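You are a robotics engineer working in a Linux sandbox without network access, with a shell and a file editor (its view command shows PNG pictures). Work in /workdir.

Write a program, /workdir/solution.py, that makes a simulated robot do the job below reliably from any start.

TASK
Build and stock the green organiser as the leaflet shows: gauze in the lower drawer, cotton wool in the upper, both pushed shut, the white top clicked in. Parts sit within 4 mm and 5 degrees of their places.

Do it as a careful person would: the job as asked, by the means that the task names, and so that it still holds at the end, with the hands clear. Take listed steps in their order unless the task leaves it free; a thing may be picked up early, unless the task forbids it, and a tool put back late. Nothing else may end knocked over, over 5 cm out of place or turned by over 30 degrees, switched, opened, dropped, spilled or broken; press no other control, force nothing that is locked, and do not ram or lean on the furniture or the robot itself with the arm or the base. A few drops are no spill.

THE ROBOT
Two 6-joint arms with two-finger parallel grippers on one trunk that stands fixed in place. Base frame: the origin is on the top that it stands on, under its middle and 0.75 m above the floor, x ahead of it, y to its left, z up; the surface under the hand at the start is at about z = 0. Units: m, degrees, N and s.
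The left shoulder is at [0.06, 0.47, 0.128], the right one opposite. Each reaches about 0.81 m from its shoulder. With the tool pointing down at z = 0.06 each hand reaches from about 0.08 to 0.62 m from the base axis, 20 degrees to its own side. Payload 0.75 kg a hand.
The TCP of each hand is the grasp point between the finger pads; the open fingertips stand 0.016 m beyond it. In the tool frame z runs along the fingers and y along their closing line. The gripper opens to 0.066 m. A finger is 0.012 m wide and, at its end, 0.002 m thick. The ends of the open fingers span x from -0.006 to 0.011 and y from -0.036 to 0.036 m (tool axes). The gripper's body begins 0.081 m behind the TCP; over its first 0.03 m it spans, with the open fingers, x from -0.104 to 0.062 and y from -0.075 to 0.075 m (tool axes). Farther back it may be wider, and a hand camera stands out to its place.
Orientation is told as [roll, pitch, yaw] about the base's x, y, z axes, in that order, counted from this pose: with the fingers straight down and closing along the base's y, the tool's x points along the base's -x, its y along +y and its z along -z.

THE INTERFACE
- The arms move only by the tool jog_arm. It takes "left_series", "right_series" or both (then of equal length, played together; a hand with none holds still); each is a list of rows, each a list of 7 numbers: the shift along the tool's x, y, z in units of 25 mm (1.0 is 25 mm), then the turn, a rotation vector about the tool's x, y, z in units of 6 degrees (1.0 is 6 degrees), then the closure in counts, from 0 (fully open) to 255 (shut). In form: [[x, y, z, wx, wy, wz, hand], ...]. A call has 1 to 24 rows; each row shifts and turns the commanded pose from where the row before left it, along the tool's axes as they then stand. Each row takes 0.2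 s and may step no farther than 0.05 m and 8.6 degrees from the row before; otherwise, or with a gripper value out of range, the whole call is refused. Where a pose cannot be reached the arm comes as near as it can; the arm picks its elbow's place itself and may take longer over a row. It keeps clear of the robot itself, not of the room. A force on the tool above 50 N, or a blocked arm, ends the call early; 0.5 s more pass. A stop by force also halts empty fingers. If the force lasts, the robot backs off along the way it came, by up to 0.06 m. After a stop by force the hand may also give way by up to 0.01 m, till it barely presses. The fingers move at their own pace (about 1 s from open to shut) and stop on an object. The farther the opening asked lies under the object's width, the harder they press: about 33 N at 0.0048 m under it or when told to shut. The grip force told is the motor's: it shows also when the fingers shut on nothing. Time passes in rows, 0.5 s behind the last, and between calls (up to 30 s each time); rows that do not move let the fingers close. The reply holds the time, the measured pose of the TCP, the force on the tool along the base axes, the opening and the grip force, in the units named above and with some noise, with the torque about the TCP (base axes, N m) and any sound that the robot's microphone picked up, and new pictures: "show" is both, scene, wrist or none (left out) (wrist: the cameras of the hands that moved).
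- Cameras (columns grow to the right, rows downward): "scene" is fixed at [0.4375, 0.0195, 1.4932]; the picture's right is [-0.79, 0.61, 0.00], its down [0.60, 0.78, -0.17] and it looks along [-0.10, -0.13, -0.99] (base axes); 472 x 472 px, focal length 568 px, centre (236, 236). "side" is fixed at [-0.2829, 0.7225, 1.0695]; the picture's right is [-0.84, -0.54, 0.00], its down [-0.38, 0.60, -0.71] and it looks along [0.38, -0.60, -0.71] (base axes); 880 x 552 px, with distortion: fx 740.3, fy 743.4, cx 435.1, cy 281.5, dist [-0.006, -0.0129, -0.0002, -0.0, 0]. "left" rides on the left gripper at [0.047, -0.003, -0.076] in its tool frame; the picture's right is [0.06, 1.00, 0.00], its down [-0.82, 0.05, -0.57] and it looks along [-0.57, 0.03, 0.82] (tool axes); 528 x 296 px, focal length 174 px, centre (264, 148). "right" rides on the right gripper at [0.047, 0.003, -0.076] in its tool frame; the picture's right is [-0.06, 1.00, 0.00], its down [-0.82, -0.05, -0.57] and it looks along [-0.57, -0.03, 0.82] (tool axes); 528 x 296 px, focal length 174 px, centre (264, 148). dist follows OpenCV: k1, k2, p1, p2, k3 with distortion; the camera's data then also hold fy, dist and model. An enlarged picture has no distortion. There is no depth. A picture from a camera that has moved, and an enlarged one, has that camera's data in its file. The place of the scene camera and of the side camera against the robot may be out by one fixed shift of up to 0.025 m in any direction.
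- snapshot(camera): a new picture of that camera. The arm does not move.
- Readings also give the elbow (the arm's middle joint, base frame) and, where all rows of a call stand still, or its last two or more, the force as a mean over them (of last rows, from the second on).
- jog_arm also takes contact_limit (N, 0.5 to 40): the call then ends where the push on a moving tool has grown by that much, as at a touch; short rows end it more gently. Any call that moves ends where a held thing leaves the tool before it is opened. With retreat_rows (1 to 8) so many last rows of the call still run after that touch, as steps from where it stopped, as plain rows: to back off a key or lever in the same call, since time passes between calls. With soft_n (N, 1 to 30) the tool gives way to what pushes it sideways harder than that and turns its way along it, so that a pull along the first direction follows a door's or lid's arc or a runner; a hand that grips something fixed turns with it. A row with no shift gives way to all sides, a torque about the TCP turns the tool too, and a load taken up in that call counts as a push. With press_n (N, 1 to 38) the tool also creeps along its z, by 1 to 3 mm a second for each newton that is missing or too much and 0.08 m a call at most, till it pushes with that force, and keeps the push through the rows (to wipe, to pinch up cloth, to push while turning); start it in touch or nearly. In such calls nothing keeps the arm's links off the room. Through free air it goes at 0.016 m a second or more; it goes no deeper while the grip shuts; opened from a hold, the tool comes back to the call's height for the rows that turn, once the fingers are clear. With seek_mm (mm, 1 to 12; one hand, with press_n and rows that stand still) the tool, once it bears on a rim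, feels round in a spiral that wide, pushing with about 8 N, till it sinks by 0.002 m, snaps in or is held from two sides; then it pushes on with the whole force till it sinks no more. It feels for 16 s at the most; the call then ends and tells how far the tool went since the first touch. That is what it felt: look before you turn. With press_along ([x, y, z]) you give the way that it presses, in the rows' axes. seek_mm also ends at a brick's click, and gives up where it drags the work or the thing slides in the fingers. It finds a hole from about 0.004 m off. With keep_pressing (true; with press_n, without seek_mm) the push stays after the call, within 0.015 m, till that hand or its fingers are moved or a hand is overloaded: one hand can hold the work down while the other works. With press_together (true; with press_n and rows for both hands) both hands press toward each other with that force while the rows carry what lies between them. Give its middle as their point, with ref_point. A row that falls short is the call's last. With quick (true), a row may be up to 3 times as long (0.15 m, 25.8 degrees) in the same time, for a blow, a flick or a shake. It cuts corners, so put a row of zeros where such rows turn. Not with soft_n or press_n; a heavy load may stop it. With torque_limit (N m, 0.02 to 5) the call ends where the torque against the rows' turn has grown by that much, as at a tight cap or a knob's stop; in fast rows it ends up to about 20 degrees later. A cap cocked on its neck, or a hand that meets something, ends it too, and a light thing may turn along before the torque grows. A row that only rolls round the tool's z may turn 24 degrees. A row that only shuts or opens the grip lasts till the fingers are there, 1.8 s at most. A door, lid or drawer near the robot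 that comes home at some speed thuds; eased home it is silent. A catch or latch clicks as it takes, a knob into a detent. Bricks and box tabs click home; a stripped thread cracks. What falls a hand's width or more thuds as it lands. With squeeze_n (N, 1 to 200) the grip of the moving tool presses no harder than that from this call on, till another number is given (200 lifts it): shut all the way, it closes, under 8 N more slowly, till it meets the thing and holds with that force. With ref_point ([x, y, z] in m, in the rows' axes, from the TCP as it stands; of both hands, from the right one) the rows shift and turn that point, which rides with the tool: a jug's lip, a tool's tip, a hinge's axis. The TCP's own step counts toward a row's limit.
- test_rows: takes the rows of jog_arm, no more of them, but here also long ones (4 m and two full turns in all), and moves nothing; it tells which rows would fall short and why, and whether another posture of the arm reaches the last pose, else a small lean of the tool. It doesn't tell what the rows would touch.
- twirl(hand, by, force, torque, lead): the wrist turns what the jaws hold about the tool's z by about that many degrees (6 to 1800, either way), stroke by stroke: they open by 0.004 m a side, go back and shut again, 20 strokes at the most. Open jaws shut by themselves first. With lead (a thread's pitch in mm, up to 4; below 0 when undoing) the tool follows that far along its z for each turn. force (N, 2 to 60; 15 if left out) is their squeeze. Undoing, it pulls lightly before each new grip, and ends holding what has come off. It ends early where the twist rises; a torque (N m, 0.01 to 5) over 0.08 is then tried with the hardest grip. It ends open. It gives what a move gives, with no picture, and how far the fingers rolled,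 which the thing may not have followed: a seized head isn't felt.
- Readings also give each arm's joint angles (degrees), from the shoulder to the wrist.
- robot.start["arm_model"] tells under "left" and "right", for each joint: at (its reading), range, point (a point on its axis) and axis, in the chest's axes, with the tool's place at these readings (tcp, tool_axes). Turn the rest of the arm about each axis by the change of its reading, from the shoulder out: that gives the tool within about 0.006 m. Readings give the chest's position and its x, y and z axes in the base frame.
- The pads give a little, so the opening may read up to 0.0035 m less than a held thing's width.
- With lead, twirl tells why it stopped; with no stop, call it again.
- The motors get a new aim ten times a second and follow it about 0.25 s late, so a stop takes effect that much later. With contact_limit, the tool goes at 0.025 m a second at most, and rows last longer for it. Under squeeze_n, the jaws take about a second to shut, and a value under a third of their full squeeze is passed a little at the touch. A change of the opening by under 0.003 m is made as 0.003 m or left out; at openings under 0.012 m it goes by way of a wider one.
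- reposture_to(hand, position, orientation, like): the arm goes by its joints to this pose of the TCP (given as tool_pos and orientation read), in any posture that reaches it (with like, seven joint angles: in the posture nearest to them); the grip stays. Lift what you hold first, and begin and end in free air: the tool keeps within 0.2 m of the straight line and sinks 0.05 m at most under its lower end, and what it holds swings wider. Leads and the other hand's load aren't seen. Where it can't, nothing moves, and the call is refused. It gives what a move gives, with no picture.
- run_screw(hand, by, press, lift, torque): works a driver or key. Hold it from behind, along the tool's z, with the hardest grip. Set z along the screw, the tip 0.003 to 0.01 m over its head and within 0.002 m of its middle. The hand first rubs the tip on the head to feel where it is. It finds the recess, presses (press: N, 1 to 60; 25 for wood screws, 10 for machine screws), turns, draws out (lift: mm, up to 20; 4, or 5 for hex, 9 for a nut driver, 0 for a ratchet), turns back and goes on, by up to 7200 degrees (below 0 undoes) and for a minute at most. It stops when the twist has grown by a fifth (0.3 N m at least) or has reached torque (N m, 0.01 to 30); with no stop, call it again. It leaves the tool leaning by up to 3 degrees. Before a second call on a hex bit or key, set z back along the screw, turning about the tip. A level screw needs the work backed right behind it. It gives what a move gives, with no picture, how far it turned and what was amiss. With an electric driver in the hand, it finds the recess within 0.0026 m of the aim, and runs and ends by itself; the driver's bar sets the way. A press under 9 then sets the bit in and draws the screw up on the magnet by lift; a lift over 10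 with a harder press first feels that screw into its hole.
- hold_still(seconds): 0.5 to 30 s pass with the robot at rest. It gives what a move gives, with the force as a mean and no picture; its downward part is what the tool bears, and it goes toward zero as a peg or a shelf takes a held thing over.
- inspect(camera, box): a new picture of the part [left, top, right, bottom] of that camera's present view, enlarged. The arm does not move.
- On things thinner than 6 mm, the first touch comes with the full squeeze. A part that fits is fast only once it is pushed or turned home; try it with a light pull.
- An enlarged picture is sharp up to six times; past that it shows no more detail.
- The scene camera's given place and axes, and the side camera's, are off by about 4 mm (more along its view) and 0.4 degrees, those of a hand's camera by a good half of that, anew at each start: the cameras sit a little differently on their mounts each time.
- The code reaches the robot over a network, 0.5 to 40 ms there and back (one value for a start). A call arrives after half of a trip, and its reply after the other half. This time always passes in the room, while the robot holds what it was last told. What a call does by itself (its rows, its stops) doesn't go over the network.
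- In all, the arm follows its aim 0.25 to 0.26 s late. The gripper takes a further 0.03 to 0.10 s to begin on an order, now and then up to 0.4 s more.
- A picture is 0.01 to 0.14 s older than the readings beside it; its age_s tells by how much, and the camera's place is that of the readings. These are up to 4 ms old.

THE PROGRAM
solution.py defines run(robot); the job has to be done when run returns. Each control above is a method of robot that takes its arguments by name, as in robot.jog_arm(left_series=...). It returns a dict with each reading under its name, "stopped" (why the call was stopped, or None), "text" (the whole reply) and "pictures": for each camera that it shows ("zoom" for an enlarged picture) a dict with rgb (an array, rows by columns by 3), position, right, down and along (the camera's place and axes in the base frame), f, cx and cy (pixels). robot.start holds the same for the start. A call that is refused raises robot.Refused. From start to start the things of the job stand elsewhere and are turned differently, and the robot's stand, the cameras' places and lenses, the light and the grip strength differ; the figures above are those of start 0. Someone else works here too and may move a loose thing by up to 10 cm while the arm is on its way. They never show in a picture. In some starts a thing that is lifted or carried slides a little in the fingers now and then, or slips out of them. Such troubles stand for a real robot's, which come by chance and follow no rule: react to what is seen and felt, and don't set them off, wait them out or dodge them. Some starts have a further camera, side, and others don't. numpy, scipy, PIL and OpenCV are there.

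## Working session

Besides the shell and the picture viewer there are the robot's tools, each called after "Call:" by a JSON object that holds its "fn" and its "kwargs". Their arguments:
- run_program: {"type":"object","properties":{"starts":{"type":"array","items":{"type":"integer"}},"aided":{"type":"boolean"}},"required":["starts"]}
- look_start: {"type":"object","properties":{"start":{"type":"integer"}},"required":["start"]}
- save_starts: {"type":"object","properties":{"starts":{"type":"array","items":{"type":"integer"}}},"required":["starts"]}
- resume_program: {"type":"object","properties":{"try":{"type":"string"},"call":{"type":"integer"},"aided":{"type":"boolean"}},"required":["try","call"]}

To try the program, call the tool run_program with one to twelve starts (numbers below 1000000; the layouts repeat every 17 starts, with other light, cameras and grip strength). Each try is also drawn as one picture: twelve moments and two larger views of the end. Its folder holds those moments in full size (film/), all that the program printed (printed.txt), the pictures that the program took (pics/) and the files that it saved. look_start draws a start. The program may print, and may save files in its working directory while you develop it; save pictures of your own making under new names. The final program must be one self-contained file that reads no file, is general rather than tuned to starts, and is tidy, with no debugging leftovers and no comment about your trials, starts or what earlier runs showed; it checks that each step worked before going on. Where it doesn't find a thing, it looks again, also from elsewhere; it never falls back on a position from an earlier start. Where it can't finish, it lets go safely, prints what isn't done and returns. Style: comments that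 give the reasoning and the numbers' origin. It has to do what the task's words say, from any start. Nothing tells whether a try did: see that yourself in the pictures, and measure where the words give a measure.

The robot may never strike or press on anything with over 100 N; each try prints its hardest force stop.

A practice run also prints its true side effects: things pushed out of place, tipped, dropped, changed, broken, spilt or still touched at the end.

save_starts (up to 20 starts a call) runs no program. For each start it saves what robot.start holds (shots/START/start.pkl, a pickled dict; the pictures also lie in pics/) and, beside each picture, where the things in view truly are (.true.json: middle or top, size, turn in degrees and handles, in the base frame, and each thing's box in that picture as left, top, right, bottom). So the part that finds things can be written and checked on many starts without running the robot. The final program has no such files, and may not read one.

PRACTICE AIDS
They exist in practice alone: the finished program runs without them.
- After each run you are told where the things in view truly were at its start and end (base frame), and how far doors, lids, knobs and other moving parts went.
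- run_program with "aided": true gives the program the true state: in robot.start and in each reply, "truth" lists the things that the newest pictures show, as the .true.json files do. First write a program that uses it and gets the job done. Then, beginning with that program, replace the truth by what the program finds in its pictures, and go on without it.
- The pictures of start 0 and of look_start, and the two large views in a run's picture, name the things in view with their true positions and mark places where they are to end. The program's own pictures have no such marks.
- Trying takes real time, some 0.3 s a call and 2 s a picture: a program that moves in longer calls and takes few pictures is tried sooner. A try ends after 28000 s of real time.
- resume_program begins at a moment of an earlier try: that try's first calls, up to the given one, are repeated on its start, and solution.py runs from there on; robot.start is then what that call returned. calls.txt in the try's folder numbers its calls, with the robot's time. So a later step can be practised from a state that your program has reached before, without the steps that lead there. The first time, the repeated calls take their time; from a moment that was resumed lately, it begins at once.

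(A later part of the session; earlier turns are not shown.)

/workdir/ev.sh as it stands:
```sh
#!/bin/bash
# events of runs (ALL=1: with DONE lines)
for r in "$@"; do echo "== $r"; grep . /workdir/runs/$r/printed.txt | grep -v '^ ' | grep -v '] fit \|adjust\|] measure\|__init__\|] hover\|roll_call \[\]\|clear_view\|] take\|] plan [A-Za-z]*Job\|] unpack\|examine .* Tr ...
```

```bash
cd /workdir && ls runs | tail -14 && W=200 ./ev.sh runs/034_start195 runs/034_start159 | grep -v '^$'
```

```text
032_start193
032_start194
033_start193
034_start143
034_start159
034_start182
034_start188
034_start189
034_start194
034_start195
034_start200
034_start203
034_start211
999_start0
== runs/034_start195
== runs/034_start159grep: /workdir/runs/runs/034_start195/printed.txt: No such file or directory
grep: /workdir/runs/runs/034_start159/printed.txt: No such file or directory
```

```bash
cd /workdir && cat src/m_jobs.py
```

```text
# --------------------------------------------------------------------------------------
# Taking a thing and putting it in its place
# --------------------------------------------------------------------------------------

LIFT = shift(z=26 * MM)          # clears the boards and the rack's pegs
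SHUT_TIPS = box((-6 * MM, 6 * MM), (-2.4 * MM, 2.4 * MM), (TIP,))
AWKWARD = 10                     # a plan that costs more strains the arm or the grip
FINGER_POINTS = box((-0.02, 0.02), (-0.02, 0.02), (0,))


def rate(arm, costs, tools, stages, enough=40):
    """Adds to each option's cost the strain and the tightness of its row of tool poses; infinite if it won't do.
    A stage is a slice of the rows, with the hand and the obstacles that it has to clear there.
    The options are tried in the order of their promise, till enough good ones are found."""
    rated = np.full(len(costs), np.inf)
    if not len(costs):
        return rated
    q = arm.chain.joints(np.array(tools))
    promise = costs + arm.strain(q).max(1)
    promise[np.abs(np.diff(q, axis=1)).max((1, 2)) > 60 * DEG] = np.inf
    order = np.argsort(promise)[:np.isfinite(promise).sum()]
    for first in range(0, len(order), 30):
        if np.isfinite(rated).sum() < enough:
            batch = order[first:first + 30]
            rated[batch] = promise[batch]
            for part, hand, obstacles in stages:
                if len(batch):
                    room = arm.clearance(q[batch, part].reshape(-1, 6), hand, obstacles).reshape(len(batch), -1).min(1)
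                    rated[batch] += np.where(room < 0.8 * MM, np.inf, 2 * (1 - room / FREE) ** 2)
                    batch = batch[np.isfinite(rated[batch])]
    return rated


def cheapest(options, limit=np.inf):
    """The rest of the option whose first item, its cost, is least."""
    cost, *rest = min(options, key=lambda option: option[0], default=[np.inf])
    if cost >= limit:
        raise Setback("no arm can get there")
    return rest


def let_go(arm):
    """Takes a held thing back to where it was picked up. With no way there, it is lowered onto what is under it."""
    thing, (lifted, gripped) = arm.hand.load, arm.hand.source @ inverse(arm.hand.grip)
    try:
        q = arm.chain.joints(lifted)
        arm.travel(*cheapest([(arm.strain(q), q)]))
        arm.steer(lifted, FINGER_POINTS, np.eye(3) / MM)
    except Setback:
        gripped = shift(z=gripped[2, 3] - arm.tool[2, 3]) @ arm.tool
    down = arm.line(arm.tool, gripped, 2 * MM)
    free = (arm.strain(down) < np.inf) & (arm.clearance(down, arm.hand, arm.bench.fixtures[1:] + arm.bench.things) > 0)
    if free[0]:
        arm.glide(arm.chain.tool(down[free.cumprod().sum() - 1]), speed=0.02, in_air=False, may_stop=False)
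    arm.back_out(arm.hand.opening + 14 * MM)
    thing.haunts = [thing.pose]
    arm.bench.lose(thing)


class Job:
    """Subclasses give the grasps and the ways. A way is a row of the thing's poses in the shell:
    in free air, hovering just before it enters, at the entrance, and on to where it is let go."""

    opening, release = 28 * MM, 16 * MM   # of the fingers, to take the thing and to let it go
    squeeze = 200                         # N; 200 is no limit
    thin = True                           # whether it is held by a thin wall
    stirred = True                        # whether it is stirred if it snags
    shortfall = 3.5                       # mm by which it may lag on its way in without having snagged
    lean = 1                              # degrees by which it may stand askew before it is taken
    turns = HALF_TURNS                    # that leave the thing as it is
    slants = (30, 58)                     # of the watching camera, in degrees from straight down
    allowed = (0.6, 0.6, 1.5)             # mm along the shell's axes by which the thing may miss before it enters
    play = ((3, 2), (9, 6))               # mm and degrees by which it settles when let go: as a rule, and at worst
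    tolerance = (3.5, 3.5, 3.5)           # mm by which it may seem off when it is home; the cameras err by up to 3

    def __init__(self, bench, thing):
        self.bench, self.shell, self.thing = bench, bench.shell, thing
        self.arm = self.grasp = self.way = self.watch = None
        self.shell_corners = self.grip = None   # as they were when the way was chosen
        self.cramped = False              # whether the thing lies under the shelf or nearly so
        self.failed = []                  # grasps that have been tried in vain
        self.errands = 0                  # moves that have been made to prepare this job

    # ---- planning

    def pinches(self, edge, depth, yaw=0, cost=0.0, tilts=range(-60, 61, 10), leans=(0,)):
        """Costs and tool poses (thing's frame) with the fingertips `depth` beyond a point of its upper edge.
        A tilt keeps the pads flat on the thing; a lean does not."""
        return [(cost + (tilt / 50) ** 2 + (lean / 7) ** 2, self.thing.at(*edge) @ turn(EZ, yaw * DEG) @ turn(EX, lean * DEG)
                 @ turn(EY, tilt * DEG) @ DOWN @ flip @ shift(z=depth - TIP))
                for tilt in tilts for lean in leans for flip in HALF_TURNS]

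    def settled(self, grasp):
        """A thin wall turns till it lies flat between the pads."""
        closing = grasp[:3, 1]
        return pose(grasp[:3, 3], rot(np.cross(closing, closing.round())) @ grasp[:3, :3]) if self.thin else grasp

    def leading_points(self):
        """The corners of what enters first (thing's frame)."""
        low, high = self.thing.solids.low, self.thing.solids.high
        return box((low[0], high[0]), (low[1], high[1]), (0, min(high[2], 25 * MM)))

    def taking(self, arm, grasp):
        tool = self.thing.pose @ grasp
        depth = self.shell.corners[:, 2].max() - self.thing.corners[:, 2].min() if self.bench.in_shell(self.thing) else 0
        # Under the shelf the elbow has no room to rise, so there the thing is lifted slantwise, the way the hand came.
        lift = shift(*tool[:2, 2] * BACK[2, 3] * self.cramped, max(LIFT[2, 3], depth + 10 * MM))
        return [arm.chain.eased(tool @ BACK), tool, arm.chain.eased(lift @ tool)]

    def putting(self, arm, grasp, way):
        above = shift(z=max(0, self.shell.solids.high[2] + 18 * MM - way[0][2, 3])) @ way[0]
        tools = self.shell.pose @ np.array([above, *way]) @ grasp
        return [*map(arm.chain.eased, tools[:2]), *tools[2:], arm.chain.eased(tools[-1] @ BACK)]

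    def misgiving(self, grasp):
        """What speaks against a grasp as the thing lies. The pads should close along a level line, or they would
        tip it; near the shelf, the hand should come from the open side; and what has failed may fail again."""
        tool = inverse(self.bench.workplace) @ self.thing.pose @ grasp
        failures = sum(grasp[:3, 2] @ other[:3, 2] > 0.9 for other in self.failed)
        return 10 * tool[2, 1] ** 2 + 4 * (0.8 + tool[1, 2]) * self.cramped + 4 * failures

    def open_ways(self, obstacles):
        near = [body for body in self.bench.around_shell if body in obstacles]
        return [(cost, np.array(way) @ symmetry) for cost, way in self.ways()
                if not any(meet(body, self.thing.placed(self.shell.pose @ T)) for body in near for T in way)
                for symmetry in self.turns]

    def options(self, arm, grasps, ways, obstacles):
        pairs = [(cost + more, grasp, way) for cost, grasp in grasps if cost < np.inf for more, way in ways]
        costs = rate(arm, [pair[0] for pair in pairs], [self.putting(arm, self.settled(grasp), way) for _, grasp, way in pairs],
                     [(slice(None), Hand(self.release), obstacles)], 80)
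        return [(cost, arm, *pair[1:]) for cost, pair in zip(costs, pairs)]

    def plan(self, limit=np.inf, ignored=()):
        """Chooses the arm, the grasp and the way. Returns the bodies that they will fill."""
        bench, thing = self.bench, self.thing
        table, *obstacles = [body for body in bench.bodies(but=thing) if body not in ignored]
        ways = self.open_ways(obstacles)
        self.cramped = apply(inverse(bench.workplace), thing.centre)[1] < 60 * MM and thing.shape in HANDLING
        costs, grasps = zip(*[(cost + self.misgiving(grasp), grasp) for cost, grasp in self.grasps()])
        # Nothing else may be where the fingers will shut, so that space is reckoned like a load.
        mouth = Body(Solids([box((-6 * MM, 6 * MM), (-self.opening / 2, self.opening / 2), (-TIP, TIP))]), pose())
        stages = [(slice(2), Hand(self.opening), [table, thing, *bench.boards]),
                  (slice(3), Hand(self.opening, mouth, pose()), [body for body in obstacles if body not in bench.boards])]
        options = []
        for arm in bench.arms:
            rated = rate(arm, costs, [self.taking(arm, grasp) for grasp in grasps], stages, 150)
            options += self.options(arm, zip(rated, grasps), ways, [table, *obstacles])
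        self.arm, self.grasp, self.way = cheapest(options, limit)
        tools = self.taking(self.arm, self.grasp) + self.putting(self.arm, self.settled(self.grasp), self.way)
        postures = self.arm.chain.joints(np.array(tools))
        return self.arm.bodies(postures, Hand(self.opening)) + [thing.placed(self.shell.pose @ T) for T in self.way]

    def try_plan(self, limit=np.inf, ignored=()):
        with suppress(Setback):
            return self.plan(limit, ignored)
        return []

    def prepare(self):
        """Plans, or returns an errand that has to come first: to move what is in the way,
        to bring the thing into better reach, or to shift the shell."""
        bench, thing = self.bench, self.thing
        if self.try_plan(AWKWARD):
            return None
        others = [other for other in bench.loose if other is not thing and other.shape in HANDLING]
        needed = self.try_plan(AWKWARD, others)
        errands = [SetAside(HANDLING[other.shape](bench, other), needed)
                   for other in others if any(meet(other, body) for body in needed)]
        if not needed and self.open_ways(bench.fixtures + bench.boards):
            errands = [SetAside(self, []) if thing.shape in HANDLING else ShiftRack(self)]
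        shifts = [ShiftShell(self, [] if needed else others), *(ShiftShell(errand, []) for errand in errands)]
        for errand in errands + shifts if self.errands < 3 else shifts[:1] + errands:
            if errand.try_plan():
                self.errands += 1
                return errand
        self.plan()
        return None

    # ---- taking

    def sight(self, reach):
        thing = self.thing
        view = self.bench.look(self.arm, thing.corners, 15 * MM)
        leaning = swivelled(thing.pose, thing.centre, thing.pose[:3, 0], range(-2 * self.lean, 2 * self.lean + 1, 2))
        fit = locate(view, thing, doubt((4, 4, 2), (self.lean, 1, 2), about=thing.solids.middle), reach, leaning)
        if fit.match < 0.35 or thing.shape in LIKENESS and fit.has_slid(thing.shape):
            self.bench.lose(thing)
            raise Setback(f"the {thing.name} is not where it was")
        thing.pose = fit.pose

    def take(self):
        arm, thing = self.arm, self.thing
        thing.haunts = [thing.pose]
        self.failed.append(self.grasp)
        above = [arm.chain.eased(thing.pose @ self.grasp @ shift(z=-back)) for back in (0.11, 0.085, 0.06, 0.035, 0)]
        above = arm.chain.joints(np.array(above))
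        arm.other.give_way(arm.bodies(above, Hand(), 25 * MM))
        free = arm.is_free(above, arm.obstacles(), Hand()) & (arm.strain(above) < np.inf)
        if free[:3].any():
            arm.travel(above[free.argmax()])
            arm.set_opening(FULL_OPENING)
        else:
            arm.set_opening(self.opening)
            arm.travel(above[3])
        self.sight(30)
        arm.set_opening(self.opening)
        arm.glide(self.taking(arm, self.grasp)[0], speed=0.1)
        self.sight(0)
        before, goal, lifted = self.taking(arm, self.grasp)
        arm.steer(before, FINGER_POINTS, goal[:3, :3] / (3 * MM, 1.5 * MM, 5 * MM))
        with arm.venture():
            arm.glide(goal)
            arm.steer(goal, FINGER_POINTS, goal[:3, :3] / (2 * MM, 1 * MM, 1.5 * MM))
            arm.set_opening(0, squeeze_n=self.squeeze)
            if not (EMPTY < arm.hand.opening < 4.5 * MM if self.thin else arm.hand.opening > 14 * MM):
                arm.set_opening(self.opening)
                raise Setback(f"the fingers did not shut on the {thing.name} alone")
        # The pads centre and square the thing; what the hand missed by in their plane stays.
        miss = numbers(inverse(goal) @ arm.tool) * (1, 0, 1, 0, 1, 0)
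        arm.hand.load, arm.hand.grip = thing, inverse(self.settled(self.grasp) @ small(miss))
        lifted = lifted @ inverse(goal) @ arm.tool
        arm.hand.source = [lifted, arm.tool] @ arm.hand.grip
        arm.glide(lifted, speed=0.04)
        self.failed.pop()

    # ---- putting

    def tool_for(self, place):
        return self.shell.pose @ place @ inverse(self.arm.hand.grip)

    def misses(self, place, points=None):
        """By how much points of the thing (else the leading ones) miss a place, along the shell's axes."""
        points = self.leading_points() if points is None else points
        return apply(inverse(self.shell.pose) @ self.thing.pose, points) - apply(place, points)

    @property
    def gauge(self):
        return self.shell.pose[:3, :3] / self.allowed / MM

    def measure(self, shell_only=False):
        self.watch.measure(shell_only)
        if np.abs(self.shell.corners - self.shell_corners).max() > 18 * MM:
            raise Setback("the shell has moved")
        if self.bench.holds(self.thing) and gap(self.grip, self.arm.hand.grip)[1] > 15 * DEG:
            raise Setback("it has swivelled in the fingers")

    def bring_over(self):
        """Chooses the way anew for the grip as it is, and takes the thing to above it. Returns the way's postures."""
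        arm, obstacles = self.arm, self.bench.bodies(but=self.thing)
        actual, planned = inverse(arm.hand.grip), self.settled(self.grasp)
        # The plan has some room to spare, so it still holds for a grip that is close to the planned one.
        close = all(np.less(gap(actual, planned), (5 * MM, 5 * DEG)))
        grasps = [(0, actual), (AWKWARD, planned)][:1 + close]
        try:
            _, grasp, self.way = cheapest(self.options(arm, grasps, self.open_ways(obstacles), obstacles))
        except Setback:
            self.failed.append(self.grasp)
            let_go(arm)
            raise
        postures = arm.chain.joints(np.array(self.putting(arm, grasp, self.way)))
        arm.other.give_way(arm.bodies(postures, arm.hand, 15 * MM))
        arm.travel(postures[0])
        return postures

    def carry(self):
        arm, postures = self.arm, self.bring_over()
        self.shell_corners, self.grip, self.thing.haunts = self.shell.corners, arm.hand.grip, [self.shell.pose @ self.home]
        self.watch = Watch(self, self.shell.pose @ self.way[2], [postures[3], *postures], self.leading_points(), self.gauge)
        if sweep(*postures[:2]) > 10 * MM:
            self.measure(shell_only=True)
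            arm.glide(arm.chain.eased(self.tool_for(self.way[0])), speed=0.1)
        self.measure()
        arm.steer(arm.chain.eased(self.tool_for(self.way[0])), apply(arm.hand.grip, self.leading_points()), np.eye(3) / (6 * MM))

    def steer_to(self, place, slack=1):
        self.arm.steer(self.tool_for(place), apply(self.arm.hand.grip, self.leading_points()), self.gauge / slack)

    def hover(self, place):
        """Brings the thing to a place in free air, as the cameras see it."""
        for slack in (3, 1, 1):
            if np.abs(self.misses(place)).max() > 3 * MM:
                self.steer_to(place, slack)
                self.measure()
        self.steer_to(place)

    def advance(self, places):
        """Goes through the poses and tells whether the thing has got that far."""
        onward = unit(places[-1][:3, 3] - self.way[1][:3, 3]).round()
        stirs = [shift(2 * MM * math.cos(k * math.pi / 2), 2 * MM * math.sin(k * math.pi / 2)) @ places[-1] for k in range(7)]
        for path in (places, [*stirs, places[-1]])[:1 + self.stirred]:
            self.arm.glide(*map(self.tool_for, path), speed=0.02, in_air=False)
            self.measure()
            misses = self.misses(places[-1])
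            misses -= np.outer((misses @ onward).clip(0), onward)   # farther in does no harm
            if (np.abs(misses) < np.maximum(self.tolerance, self.shortfall) * MM).all():
                return True
        return False

    def enter(self, *steps):
        for _ in range(4):
            self.hover(self.way[1])
            before = self.arm.tool
            with self.arm.venture():
                if all(self.advance(places) for places in steps):
                    return
            self.arm.glide(before, speed=0.03, in_air=False)
            self.measure()
        raise Setback(f"the {self.thing.name} does not go in")

    def leave(self, place):
        self.arm.glide(self.tool_for(place), speed=0.04, in_air=False)
        self.arm.back_out(self.release)

    def reach_for(self, point, stroke, lean):
        """Brings shut fingertips before a point (mm) of the thing, to push it by a stroke (shell's frame).
        The fingers had best point along `lean`. Returns the tool's pose at the touch."""
        bench, thing, axes = self.bench, self.thing, self.shell.pose[:3, :3]
        along, options = unit(axes @ stroke), []

        def tools(hand):
            touch = pose((thing.pose @ thing.at(*point))[:3, 3]) @ hand
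            return [LIFT @ pose(-15 * MM * along) @ touch, pose(-8 * MM * along) @ touch, touch, pose(axes @ stroke) @ touch]

        costs, hands = [], []
        for tilt, bearing, spin in itertools.product(range(4, 61, 8), range(0, 360, 20), range(0, 360, 45)):
            hand = turn(EZ, bearing * DEG) @ turn(EX, tilt * DEG) @ DOWN @ turn(EZ, spin * DEG)
            tips, aslant = apply(hand, SHUT_TIPS), math.acos(hand[:3, 2] @ unit(axes @ lean))
            if aslant < 45 * DEG and hand[:3, 2] @ along > 0.4:
                costs.append((aslant / (35 * DEG)) ** 2)
                hands.append(pose(-tips[tips @ along > (tips @ along).max() - 1 * MM].mean(0)) @ hand)
        stages = [(slice(4), Hand(0), bench.bodies(but=thing)), (slice(2), Hand(0), [thing])]
        for arm in bench.arms:
            options += zip(rate(arm, costs, [tools(hand) for hand in hands], stages), itertools.repeat(arm), hands)
        self.arm, hand = arm, _ = cheapest(options)
        postures = arm.chain.joints(np.array(tools(hand)))
        arm.other.give_way(arm.bodies(postures, Hand(0), 10 * MM))
        arm.set_opening(0, squeeze_n=200)
        if arm.hand.opening > EMPTY:
            arm.back_out(self.release)
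            raise Setback("something was still between the fingers")
        arm.travel(postures[0])
        self.shell_corners = self.shell.corners
        self.watch = Watch(self, self.shell.pose @ self.home, [postures[2], *postures], thing.solids.bounds, np.eye(3))
        self.measure()
        _, before, touch, _ = tools(hand)
        arm.glide(before)
        arm.steer(before, [TIP * EZ], np.eye(3) / (2 * MM))
        return touch

    # ---- the whole

    def offset(self):
        """How far the thing's corners lie from home at most, along each of the shell's axes (mm)."""
        return min((np.abs(self.misses(self.home @ T, self.thing.solids.bounds)).max(0) for T in self.turns), key=norm) / MM

    def is_home(self):
        return (self.offset() < self.tolerance).all()

    def needs_push(self):
        return False

    def do(self):
        bench, in_doubt, setbacks = self.bench, True, []
        for _ in range(20):
            try:
                if in_doubt:
                    roll_call(bench)
                in_doubt = False
                if self.thing in bench.lost or self.shell in bench.lost:
                    break
                if bench.holds(self.thing):
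                    self.put()
                elif self.is_home():
                    return
                elif self.needs_push():
                    self.push()
                elif errand := self.prepare():
                    errand.do()
                else:
                    self.take()
            except Setback as setback:
                print(f"{self.thing.name}: {setback}")
                in_doubt = True
                setbacks.append(str(setback))
                if setbacks.count(str(setback)) > 3:
                    break
        raise Setback(f"the {self.thing.name} could not be {'found' if self.thing in bench.lost else 'put in its place'}")
```

```bash
cd /workdir && cat src/n_parts.py
```

```text
# --------------------------------------------------------------------------------------
# How each kind of part is handled
# --------------------------------------------------------------------------------------

class DividerJob(Job):
    lean = 3                              # it sits loosely between the pegs
    play = (((0.8, 2, 3), (2, 1, 1)), ((0, 6, 9), (6, 1, 4)))   # lengthwise the walls leave it no room

    def __init__(self, bench, thing, divider):
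        super().__init__(bench, thing)
        self.divider = divider
        self.home = self.place(FLOOR)
        # Beside its grooves, it would stand over 5 mm off.
        self.allowed, self.tolerance = ((0.6, 1.2, 1.2), (6, 3.5, 3.5)) if divider.grooves else ((1.2, 0.5, 1.2), (3.5, 6, 3.5))

    def grasps(self):
        # The fingers are some 22 mm wide where they cross the edge, and must keep off the grooves.
        # They lean only as a last resort: that can jam the divider between its pegs, so that their board is lifted.
        spots = {0: (-8, 0, 8), 1: (-34, -22, 22, 34), 2: (-46, 0, 46)}[len(self.divider.grooves)]
        return [grasp for x in spots for depth, cost in ((20 * MM, 0), (14 * MM, 0.4)) for lean in range(-8, 9, 4)
                for grasp in self.pinches((x, 0, self.divider.height), depth, 0, cost + abs(x) / 80 + AWKWARD * bool(lean),
                                          range(-48, 49, 4), (lean,))]

    def place(self, z, toward_wall=0.0):
        x, y, yaw = self.divider.seat
        return self.shell.at(*((x, y) + np.array(self.divider.wall) * toward_wall), z) @ turn(EZ, yaw * DEG)

    def ways(self):
        edge, place = self.divider.edge, self.place
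        return [(0, [place(RIM + 18 if any(self.divider.wall) else edge + 30, -8), place(edge + 4, -2.5), place(edge + 2.5, 1),
                     place(edge - 7, 0.8), place(self.divider.mouth - 10), place(FLOOR)])]

    def put(self):
        self.carry()
        way = self.way
        self.enter(*([way[2:4], way[4:5]] if self.divider.grooves else [way[2:5]]))
        self.leave(way[5])
        self.measure()


class DrawerJob(Job):
    opening, release = 32 * MM, 22 * MM
    stirred = False                       # it would only push the shell away
    shortfall = 6                         # rubbing a wall of the slot, it takes the shell along by a few mm
    turns = (np.eye(4),)
    slants = (45, 72)
    allowed = (0.6, 1.5, 0.8)
    play = (((0.6, 3, 0.7), (1, 0.3, 0.5)), ((0, 25, 0), 0))   # in its slot it can only slide
    tolerance = (6, 3, 6)

    def __init__(self, bench, thing, sill=FLOOR):
        super().__init__(bench, thing)
        self.sill = sill
        self.home = self.place(2 * DRAWER_Y, 0)

    def grasps(self):
        """By the front half of a side wall, so that the back end can go well in before the fingers near the shell."""
        return [grasp for side in (-1, 1) for y in (-50, -35, -20, -5)
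                for grasp in self.pinches((side * (DRAWER_X - 0.95), y, DRAWER_Z), 24 * MM, 90, abs(y) / 100,
                                          leans=(-12, -6, 0, 6, 12))]

    def leading_points(self):
        return box((-DRAWER_X, DRAWER_X), (DRAWER_Y - 30, DRAWER_Y), (0, DRAWER_Z)) * MM * self.thing.scale

    def place(self, depth, rise):
        """The drawer with its back end `depth` inside the shell."""
        return self.shell.at(BAY_X, -76 - DRAWER_Y + depth, self.sill + rise)

    def ways(self):
        # The slot is only 3 to 4 mm higher than the drawer. Coming in on a downward slope, it slips
        # in even if it first meets the slot's lintel. The upper one stays up only with its middle well in.
        entry = [self.place(-14, 26), self.place(-3.5, 3.9), self.place(7, 0.2), self.place(11, -1)]
        return [((100 - depth) / 200, entry + [self.place(y, 0) for y in np.linspace(19, depth, 4)])
                for depth in ((50, 70, 90) if self.sill == FLOOR else (90, 100))]

    def put(self):
        self.carry()
        self.thing.haunts = [self.shell.pose @ self.way[-1]]
        self.enter(self.way[2:4], self.way[4:5], self.way[5:6])
        self.leave(self.way[-1])
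        self.measure()

    def needs_push(self):
        """Is its back end in the slot?"""
        return (np.abs(self.misses(self.home).mean(0)) < np.array([12, 2 * DRAWER_Y - 10, 12]) * MM * self.thing.scale).all()

    def push(self):
        def rest():
            return -self.misses(self.home)[:, 1].mean()

        touch = self.reach_for((0, -DRAWER_Y - 12, 21), EY * max(rest(), MM), EY - EZ)
        along = self.shell.pose[:3, 1]
        # The arm is soft and the shell light: 4 mm more press it shut and shift the shell by next to nothing.
        shut = pose(along * (rest() + 4 * MM)) @ touch
        self.arm.glide(shut, speed=0.03, in_air=False)
        self.thing.pose, self.watch.faint = self.shell.pose @ self.home, True   # flush and green on green
        self.thing.haunts.append(self.thing.pose)
        self.arm.glide(pose(-20 * MM * along) @ shut, LIFT @ pose(-30 * MM * along) @ shut, in_air=False)
        self.measure()


class StockJob(Job):
    opening, thin = FULL_OPENING, False
    squeeze = 5                           # cartons and soft things are marked from about 7 N on
    slants = (15, 50)
    allowed = (1.0, 2.0, 2.5)
    tolerance = (24, 40, 16)              # anywhere on the drawer's floor

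    def __init__(self, bench, thing, sill=FLOOR):
        super().__init__(bench, thing)
        self.release = 2 * thing.solids.high[0] + 5 * MM
        self.home = self.shell.at(BAY_X, SHUT_Y, sill + 1.8)

    def grasps(self):
        height = self.thing.shape.high[2] / MM
        return [grasp for y in range(-30, 31, 10) for part, cost in ((0.42, 0), (0.56, 2))
                for grasp in self.pinches((0, y, part * height), 0, 90, cost + abs(y) / 20, leans=(-12, -6, 0, 6, 12))]

    def ways(self):
        """Down through the open bay, as deep as the hand can follow."""
        return [((z - 60) / 8, [self.shell.at(BAY_X, SHUT_Y, height) for height in (RIM + 18, RIM + 4, RIM - 10, z)])
                for z in range(60, 84, 3)]

    def measure(self, shell_only=False):
        # It is the fingers that must fit between the ledges. The thing has room to spare, and loses its shape in the grip.
        super().measure(self.bench.holds(self.thing))

    def put(self):
        self.carry()
        self.hover(self.way[1])
        self.leave(self.way[-1])
        self.arm.set_opening(FULL_OPENING)
        self.thing.pose = self.shell.pose @ self.home
        self.measure()


class BottleJob(Job):
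    opening, release, thin = 54 * MM, 46 * MM, False
    turns = [turn(EZ, angle * DEG) for angle in range(0, 360, 30)]
    allowed = (0.8, 0.8, 2.0)
    play = (((3, 3, 0.7), 0.4), ((9, 9, 0), (3, 3, 0)))   # it stands on the floor

    def __init__(self, bench, thing):
        super().__init__(bench, thing)
        self.home = self.shell.at((TRAY_X + PLATE + TRAY_RIGHT) / 2, BACK_ROW, FLOOR)

    def grasps(self):
        """By the cap; a lying bottle also by its body, though only to stand it up."""
        if self.thing.pose[2, 2] > 0.7:
            return [grasp for yaw in range(0, 180, 30) for grasp in self.pinches((0, 0, 102), 9 * MM, yaw, 0, range(-75, 76, 15))]
        up = math.atan2(self.thing.pose[2, 1], self.thing.pose[2, 0]) / DEG
        return [(cost / 4, grasp) for aside in (-20, -10, 0, 10, 20) for z in (12, 35, 60)
                for cost, grasp in self.pinches((0, 0, z), 7 * MM, up + aside, abs(z - 45) / 10,
                                                range(30, 151, 6), range(-24, 25, 12))]

    def leading_points(self):
        return np.outer((0, 0.7), EZ * self.thing.solids.high)

    def ways(self):
        return [(0, [self.shell.at(z=z) @ self.home for z in (RIM + 18, 72, 48, 11, 3.5)])]

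    def put(self):
        self.carry()
        self.enter(self.way[2:4])
        self.hover(self.way[4])   # any further move would add to the error, so it is let go just above the floor
        self.arm.back_out(self.release)
        self.thing.pose = self.shell.pose @ shift(*self.misses(self.home).mean(0)[:2]) @ self.home
        self.measure()

    def is_home(self):
        """Nothing holds it in its place, so part of the 4 mm is left for the cameras' error."""
        foot, cap = self.misses(self.home, np.outer((0, 1), EZ * self.thing.solids.high)) / MM
        return norm(foot[:2] + cap[:2]) / 2 < 2.4 and norm(cap - foot) < 8 and abs(foot[2]) < 5


class TopJob(Job):
    opening = 20 * MM
    slants = (40, 65)
    play = (((1, 1, 2), (1.5, 1.5, 0.7)), (6, 6))
    tolerance = (5, 5, 4)

    def __init__(self, bench, thing):
        super().__init__(bench, thing)
        self.home, self.presses = self.shell.at(BAY_X, 0, LEDGE), 0

    def grasps(self):
        """By the rib or by a wall. A tilted fingertip dips in with its corner, so it need not go as deep."""
        spots = [(x, 0, 0) for x in (-22, 0, 22)]
        spots += [(side * (TOP_X - 1.25), y, 90) for side in (-1, 1) for y in (-54, -46, -22, 22, 46, 54)]
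        spots += [(x, side * (TOP_Y - 1.25), 0) for side in (-1, 1) for x in (-22, 0, 22)]
        dips = (10, range(-42, 43, 7)), (4, (-60, -56, -52, -47, 47, 52, 56, 60))
        return [grasp for x, y, yaw in spots for depth, tilts in dips
                for grasp in self.pinches((x, y, TOP_Z), depth * MM * self.thing.scale, yaw, math.hypot(x, y) / 50,
                                          tilts, range(-18, 19, 6))]

    def ways(self):
        return [(0, [self.shell.at(BAY_X, 0, z) for z in (RIM + 18, RIM + 3.5, RIM - 5)])]

    def put(self):
        self.presses, self.bench.sounds = 0, ""
        self.carry()
        self.enter(self.way[2:])
        self.leave(self.way[2])
        self.measure()

    @property
    def clicked(self):
        return self.presses > 0 and "snap" in self.bench.sounds

    def is_home(self):
        """It sinks too little to be seen when it clicks. If no click is heard, two rounds of pressing have to do."""
        return self.clicked or self.presses > 1 and super().is_home()

    def needs_push(self):
        return (self.offset() < (5, 5, 8)).all() and self.presses < 3

    def push(self):
        touch = self.reach_for((0, 20 * (-1) ** self.presses, 3), -5 * MM * EZ, -EZ)
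        arm = self.arm
        self.presses += 1
        with arm.venture():
            arm.glide(shift(z=-3 * MM) @ touch, speed=0.02, in_air=False)
            for newtons in (14, 24, 34, 42):   # a push fit takes up to 28 N, and the joints' friction some more
                if not self.clicked:
                    arm.press(-newtons * EZ)
        if not self.clicked:
            print("top: no click was heard")
        arm.glide(shift(z=45 * MM) @ touch, in_air=False)
        self.measure()


class Errand(Job):
    """A move that only prepares a job."""

    turns, done = (np.eye(4),), False

    def prepare(self):
        self.plan()

    def is_home(self):
        return self.done


class SetAside(Errand):
    """Puts a job's thing down on the table between the arms, out of the needed space."""

    def __init__(self, job, needed):
        super().__init__(job.bench, job.thing)
        self.grasps, self.opening, self.release, self.squeeze = job.grasps, job.opening, job.opening, job.squeeze
        self.thin, self.needed = job.thin, needed

    def ways(self):
        bench, thing = self.bench, self.thing
        keep_off = bench.bodies(but=thing)[1:] + self.needed
        spots = sorted(itertools.product(np.arange(0.06, 0.3, 0.02), np.arange(-0.3, 0.1, 0.02)),
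                       key=lambda xy: math.dist(xy, (0.18, -0.05)))
        ways = [(2, self.way)] if bench.holds(thing) else []
        for cost, rest in enumerate(RESTS[thing.shape]):
            places = (level(x, y, bench.table, bench.random.uniform(-math.pi, math.pi)) @ scaled(rest, thing.scale)
                      for x, y in spots for _ in range(3))
            free = (T for T in places if not any(meet(thing.placed(T), body, 30 * MM) for body in keep_off))
            ways += [(4 * cost, inverse(self.shell.pose) @ [LIFT @ T, T]) for T in itertools.islice(free, 24)]
        return ways

    def put(self):
        self.bring_over()
        self.arm.glide(self.arm.chain.eased(self.tool_for(self.way[0])), speed=0.1)
        self.leave(self.way[1])
        self.done = True


class Drag(Errand):
    """Drags a thing and its train, so that a job can be planned once the ignored things are gone.
    The first of the train is what slides on the table. Here a way is given in the thing's own frame."""

    def __init__(self, job, thing, train, ignored=()):
        super().__init__(job.bench, thing)
        self.job, self.train, self.ignored = job, train, ignored

    def taking(self, arm, grasp):
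        tool = self.thing.pose @ grasp
        return [arm.chain.eased(tool @ BACK), tool, tool]

    def putting(self, arm, grasp, way):
        return self.taking(arm, way[-1] @ grasp)

    def outcome(self, way):
        """The poses in which the way leaves the bodies. The train follows only its first step."""
        motion = self.thing.pose @ way[0] @ inverse(self.thing.pose)
        return {body: motion @ body.pose for body in self.train} | {self.thing: self.thing.pose @ way[-1]}

    @staticmethod
    def arrange(poses):
        for body, T in poses.items():
            body.pose = T

    def helps(self, way):
        """Does the train get there without nearing anything that is close to it, and can the job then be planned?"""
        before, after, sled = self.outcome([pose()]), self.outcome(way), self.train[0]
        path = np.array([between(before[sled], after[sled], part) for part in np.linspace(0, 1, 9)])
        rooms = (body.solids.gaps(sled.solids, inverse(body.pose) @ path, 5 * MM)
                 for body in self.bench.bodies()[1:] if body not in self.train)
        if any(room.min() < min(room[0], 5 * MM) - 1 * MM for room in rooms):
            return False
        self.arrange(after)
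        planned = self.job.try_plan(AWKWARD - 2, self.ignored)   # it will not end just there
        self.arrange(before)
        return bool(planned)

    def put(self):
        arm, thing, after = self.arm, self.thing, self.outcome(self.way)
        arm.glide(*thing.pose @ self.way @ inverse(arm.hand.grip), speed=0.04, in_air=False)
        arm.back_out(self.release)
        self.arrange(after)
        self.done, thing.haunts = True, [thing.pose]
        self.bench.lose(thing)
        roll_call(self.bench)


class ShiftRack(Drag):
    """Pulls the dividers' board by a divider, if the shelf is in the elbow's way. The pegs take the board along
    across the divider. Lengthwise it slides through them, and one pair is enough to keep it upright."""

    lean = DividerJob.lean

    def __init__(self, job):
        rack = job.bench.boards[0]
        super().__init__(job, job.thing, [rack, *(thing for thing in job.bench.loose if meet(rack, thing))])

    def grasps(self):
        divider = self.job.divider
        return [grasp for part in (-0.4, -0.32, 0.32, 0.4)
                for grasp in self.pinches((part * divider.length, 0, divider.height), 16 * MM, tilts=range(-68, 69, 4))]

    def open_ways(self, obstacles):
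        slide = self.thing.solids.high[0] / 2
        ways = ([shift(y=y * MM), shift(x, y * MM)] for x in (-slide, slide, 0) for y in (-46, 46, -30, 30))
        return [(0, way) for way in itertools.islice(filter(self.helps, ways), self.thing in self.train)]


class ShiftShell(Drag):
    opening = 20 * MM

    def __init__(self, job, ignored):
        super().__init__(job, job.shell, [job.shell, *filter(job.bench.in_shell, job.bench.things)], ignored)

    def grasps(self):
        """By the front wall or else by a tall one, away from the grooves."""
        spots = [(-6, -INSIDE_Y - 1.3, FRONT, 0), (TRAY_X, -INSIDE_Y - 1.3, FRONT, 0),
                 (TRAY_LEFT - 1.25, -2, RIM, 90), (8, INSIDE_Y + 1.3, RIM, 0)]
        return [grasp for x, y, z, yaw in spots
                for grasp in self.pinches((x, y, z), (7 if yaw else 18) * MM, yaw, (abs(x) + z) / 40)]

    @cached_property
    def goals(self):
        """A few places that help, as near as can be to where the shell stood at first."""
        here = self.shell.pose
        for radius in (0, 25, 40, 70, 100):
            goals = [pose(step * MM) @ self.bench.shell_origin for step in ring(radius, 0, 12 if radius else 1)]
            goals = [goal for goal in goals if gap(goal, here)[0] > 12 * MM and self.helps([inverse(here) @ goal])]
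            if goals:
                return goals
        return []

    def open_ways(self, obstacles):
        return [(20 * np.mean([gap(goal, other)[0] for other in self.goals]), [inverse(self.shell.pose) @ goal])
                for goal in self.goals]


HANDLING = {DRAWER: DrawerJob, GAUZE: StockJob, COTTON: StockJob, BOTTLE: BottleJob, TOP: TopJob}
```

```bash
cd /workdir && cat src/z_main.py; cat ev.sh job.sh sec.sh mk.sh fin.sh
```

```text
# --------------------------------------------------------------------------------------
# The whole job
# --------------------------------------------------------------------------------------

def list_jobs(bench):
    """Finds all parts and returns the leaflet's steps, in its order."""
    shell = bench.shell
    kit = (("dividers' board", RACK), ("drawer", DRAWER), ("drawer", DRAWER), ("gauze", GAUZE), ("cotton wool", COTTON),
           ("top", TOP), ("bottle", BOTTLE))
    rack, *drawers, gauze, cotton, top, bottle = bench.lost = [Thing(name, shape, pose(), shell.scale) for name, shape in kit]
    roll_call(bench)
    if bench.lost:
        raise Setback("not found: " + ", ".join(thing.name for thing in bench.lost))
    # The drawers are alike. The one that stands nearer to the slots goes first, so that it is out of the way.
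    lower, upper = sorted(drawers, key=lambda drawer: norm(drawer.centre - (shell.pose @ shell.at(BAY_X, -160))[:3, 3]))
    lower.name, upper.name = "lower drawer", "upper drawer"
    return [*(DividerJob(bench, thing, divider) for thing, divider in zip(unpack(bench, rack), DIVIDERS)),
            DrawerJob(bench, lower), StockJob(bench, gauze), DrawerJob(bench, upper, RAIL), StockJob(bench, cotton, RAIL),
            BottleJob(bench, bottle), TopJob(bench, top)]


def run(robot):
    bench, jobs = Bench(robot), []
    try:
        get_bearings(bench)
        jobs = list_jobs(bench)
        while jobs:
            jobs[0].do()
            jobs.pop(0)
        print("The organiser is built and stocked.")
    except (Setback, robot.Refused) as setback:
        print(f"Stopped, {setback}. Not done: {', '.join(job.thing.name for job in jobs) or 'all steps'}.")
    with suppress(Setback, robot.Refused):
        for arm in bench.arms:
            if arm.hand.load:
                let_go(arm)
        clear_view(bench)
#!/bin/bash
# events of runs (ALL=1: with DONE lines)
for r in "$@"; do echo "== $r"; grep . /workdir/runs/$r/printed.txt | grep -v '^ ' | grep -v '] fit \|adjust\|] measure\|__init__\|] hover\|roll_call \[\]\|clear_view\|] take\|] plan [A-Za-z]*Job\|] unpack\|examine .* True\|reach_for' | grep -v "${ALL:-do DONE [A-Za-z]*Job}" | sed 's/  */ /g; s/\[ /[/g; s/array//g; s/do DONE [A-Za-z]*Job//; s/ \[(.*//; s/ at \[.* z \[.*//' | uniq | cut -c1-${W:-130}; done
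#!/bin/bash
# job.sh run 'pattern of plan line' : measures of that job
awk "/plan $2/{p=1} p; /DONE [A-Za-z]*Job/{p=0}" /workdir/runs/$1/printed.txt | grep -v "${3:-] fit}\|roll_call \[\]\|__init__" | sed 's/  */ /g; s/\[ /[/g; s/ cam \[[^]]*\]//; s/ z \[[0-9., -]*\] shell.*//; s/ sd .*//; s/ at \[.* z / z /; s/ x \[.*//; s/^\[[0-9]*s //; s/measure //' | cut -c1-130
#!/bin/bash
# sec.sh run firstcall lastcall [keep fits]
awk -v a=$2 -v b=$3 '{if (match($0,/ c[0-9]+\]/)) c=substr($0,RSTART+2,RLENGTH-3)+0; if (c>=a && c<=b && length($0)) print}' /workdir/runs/$1/printed.txt | grep -v "${4:-] fit }\|roll_call \[\]\|clear_view" | sed 's/  */ /g; s/\[ /[/g; s/ cam \[[^]]*\]//; s/ sd \[[^]]*\]//; s/array//g; s/ tilt 0 z \[[^]]*\]//; s/ [0-9]\.[0-9]s$//' | cut -c1-${W:-170}
#!/bin/bash
cd /workdir; 
cat src/[a-z]_*.py dev_truth.py dev_tail.py ${1:-e.py} > solution.py; python3 -c "import solution"
#!/bin/bash
cd /workdir; cat src/[a-z]_*.py > solution.py; python3 -c "import solution"; wc -l solution.py; md5sum solution.py
```

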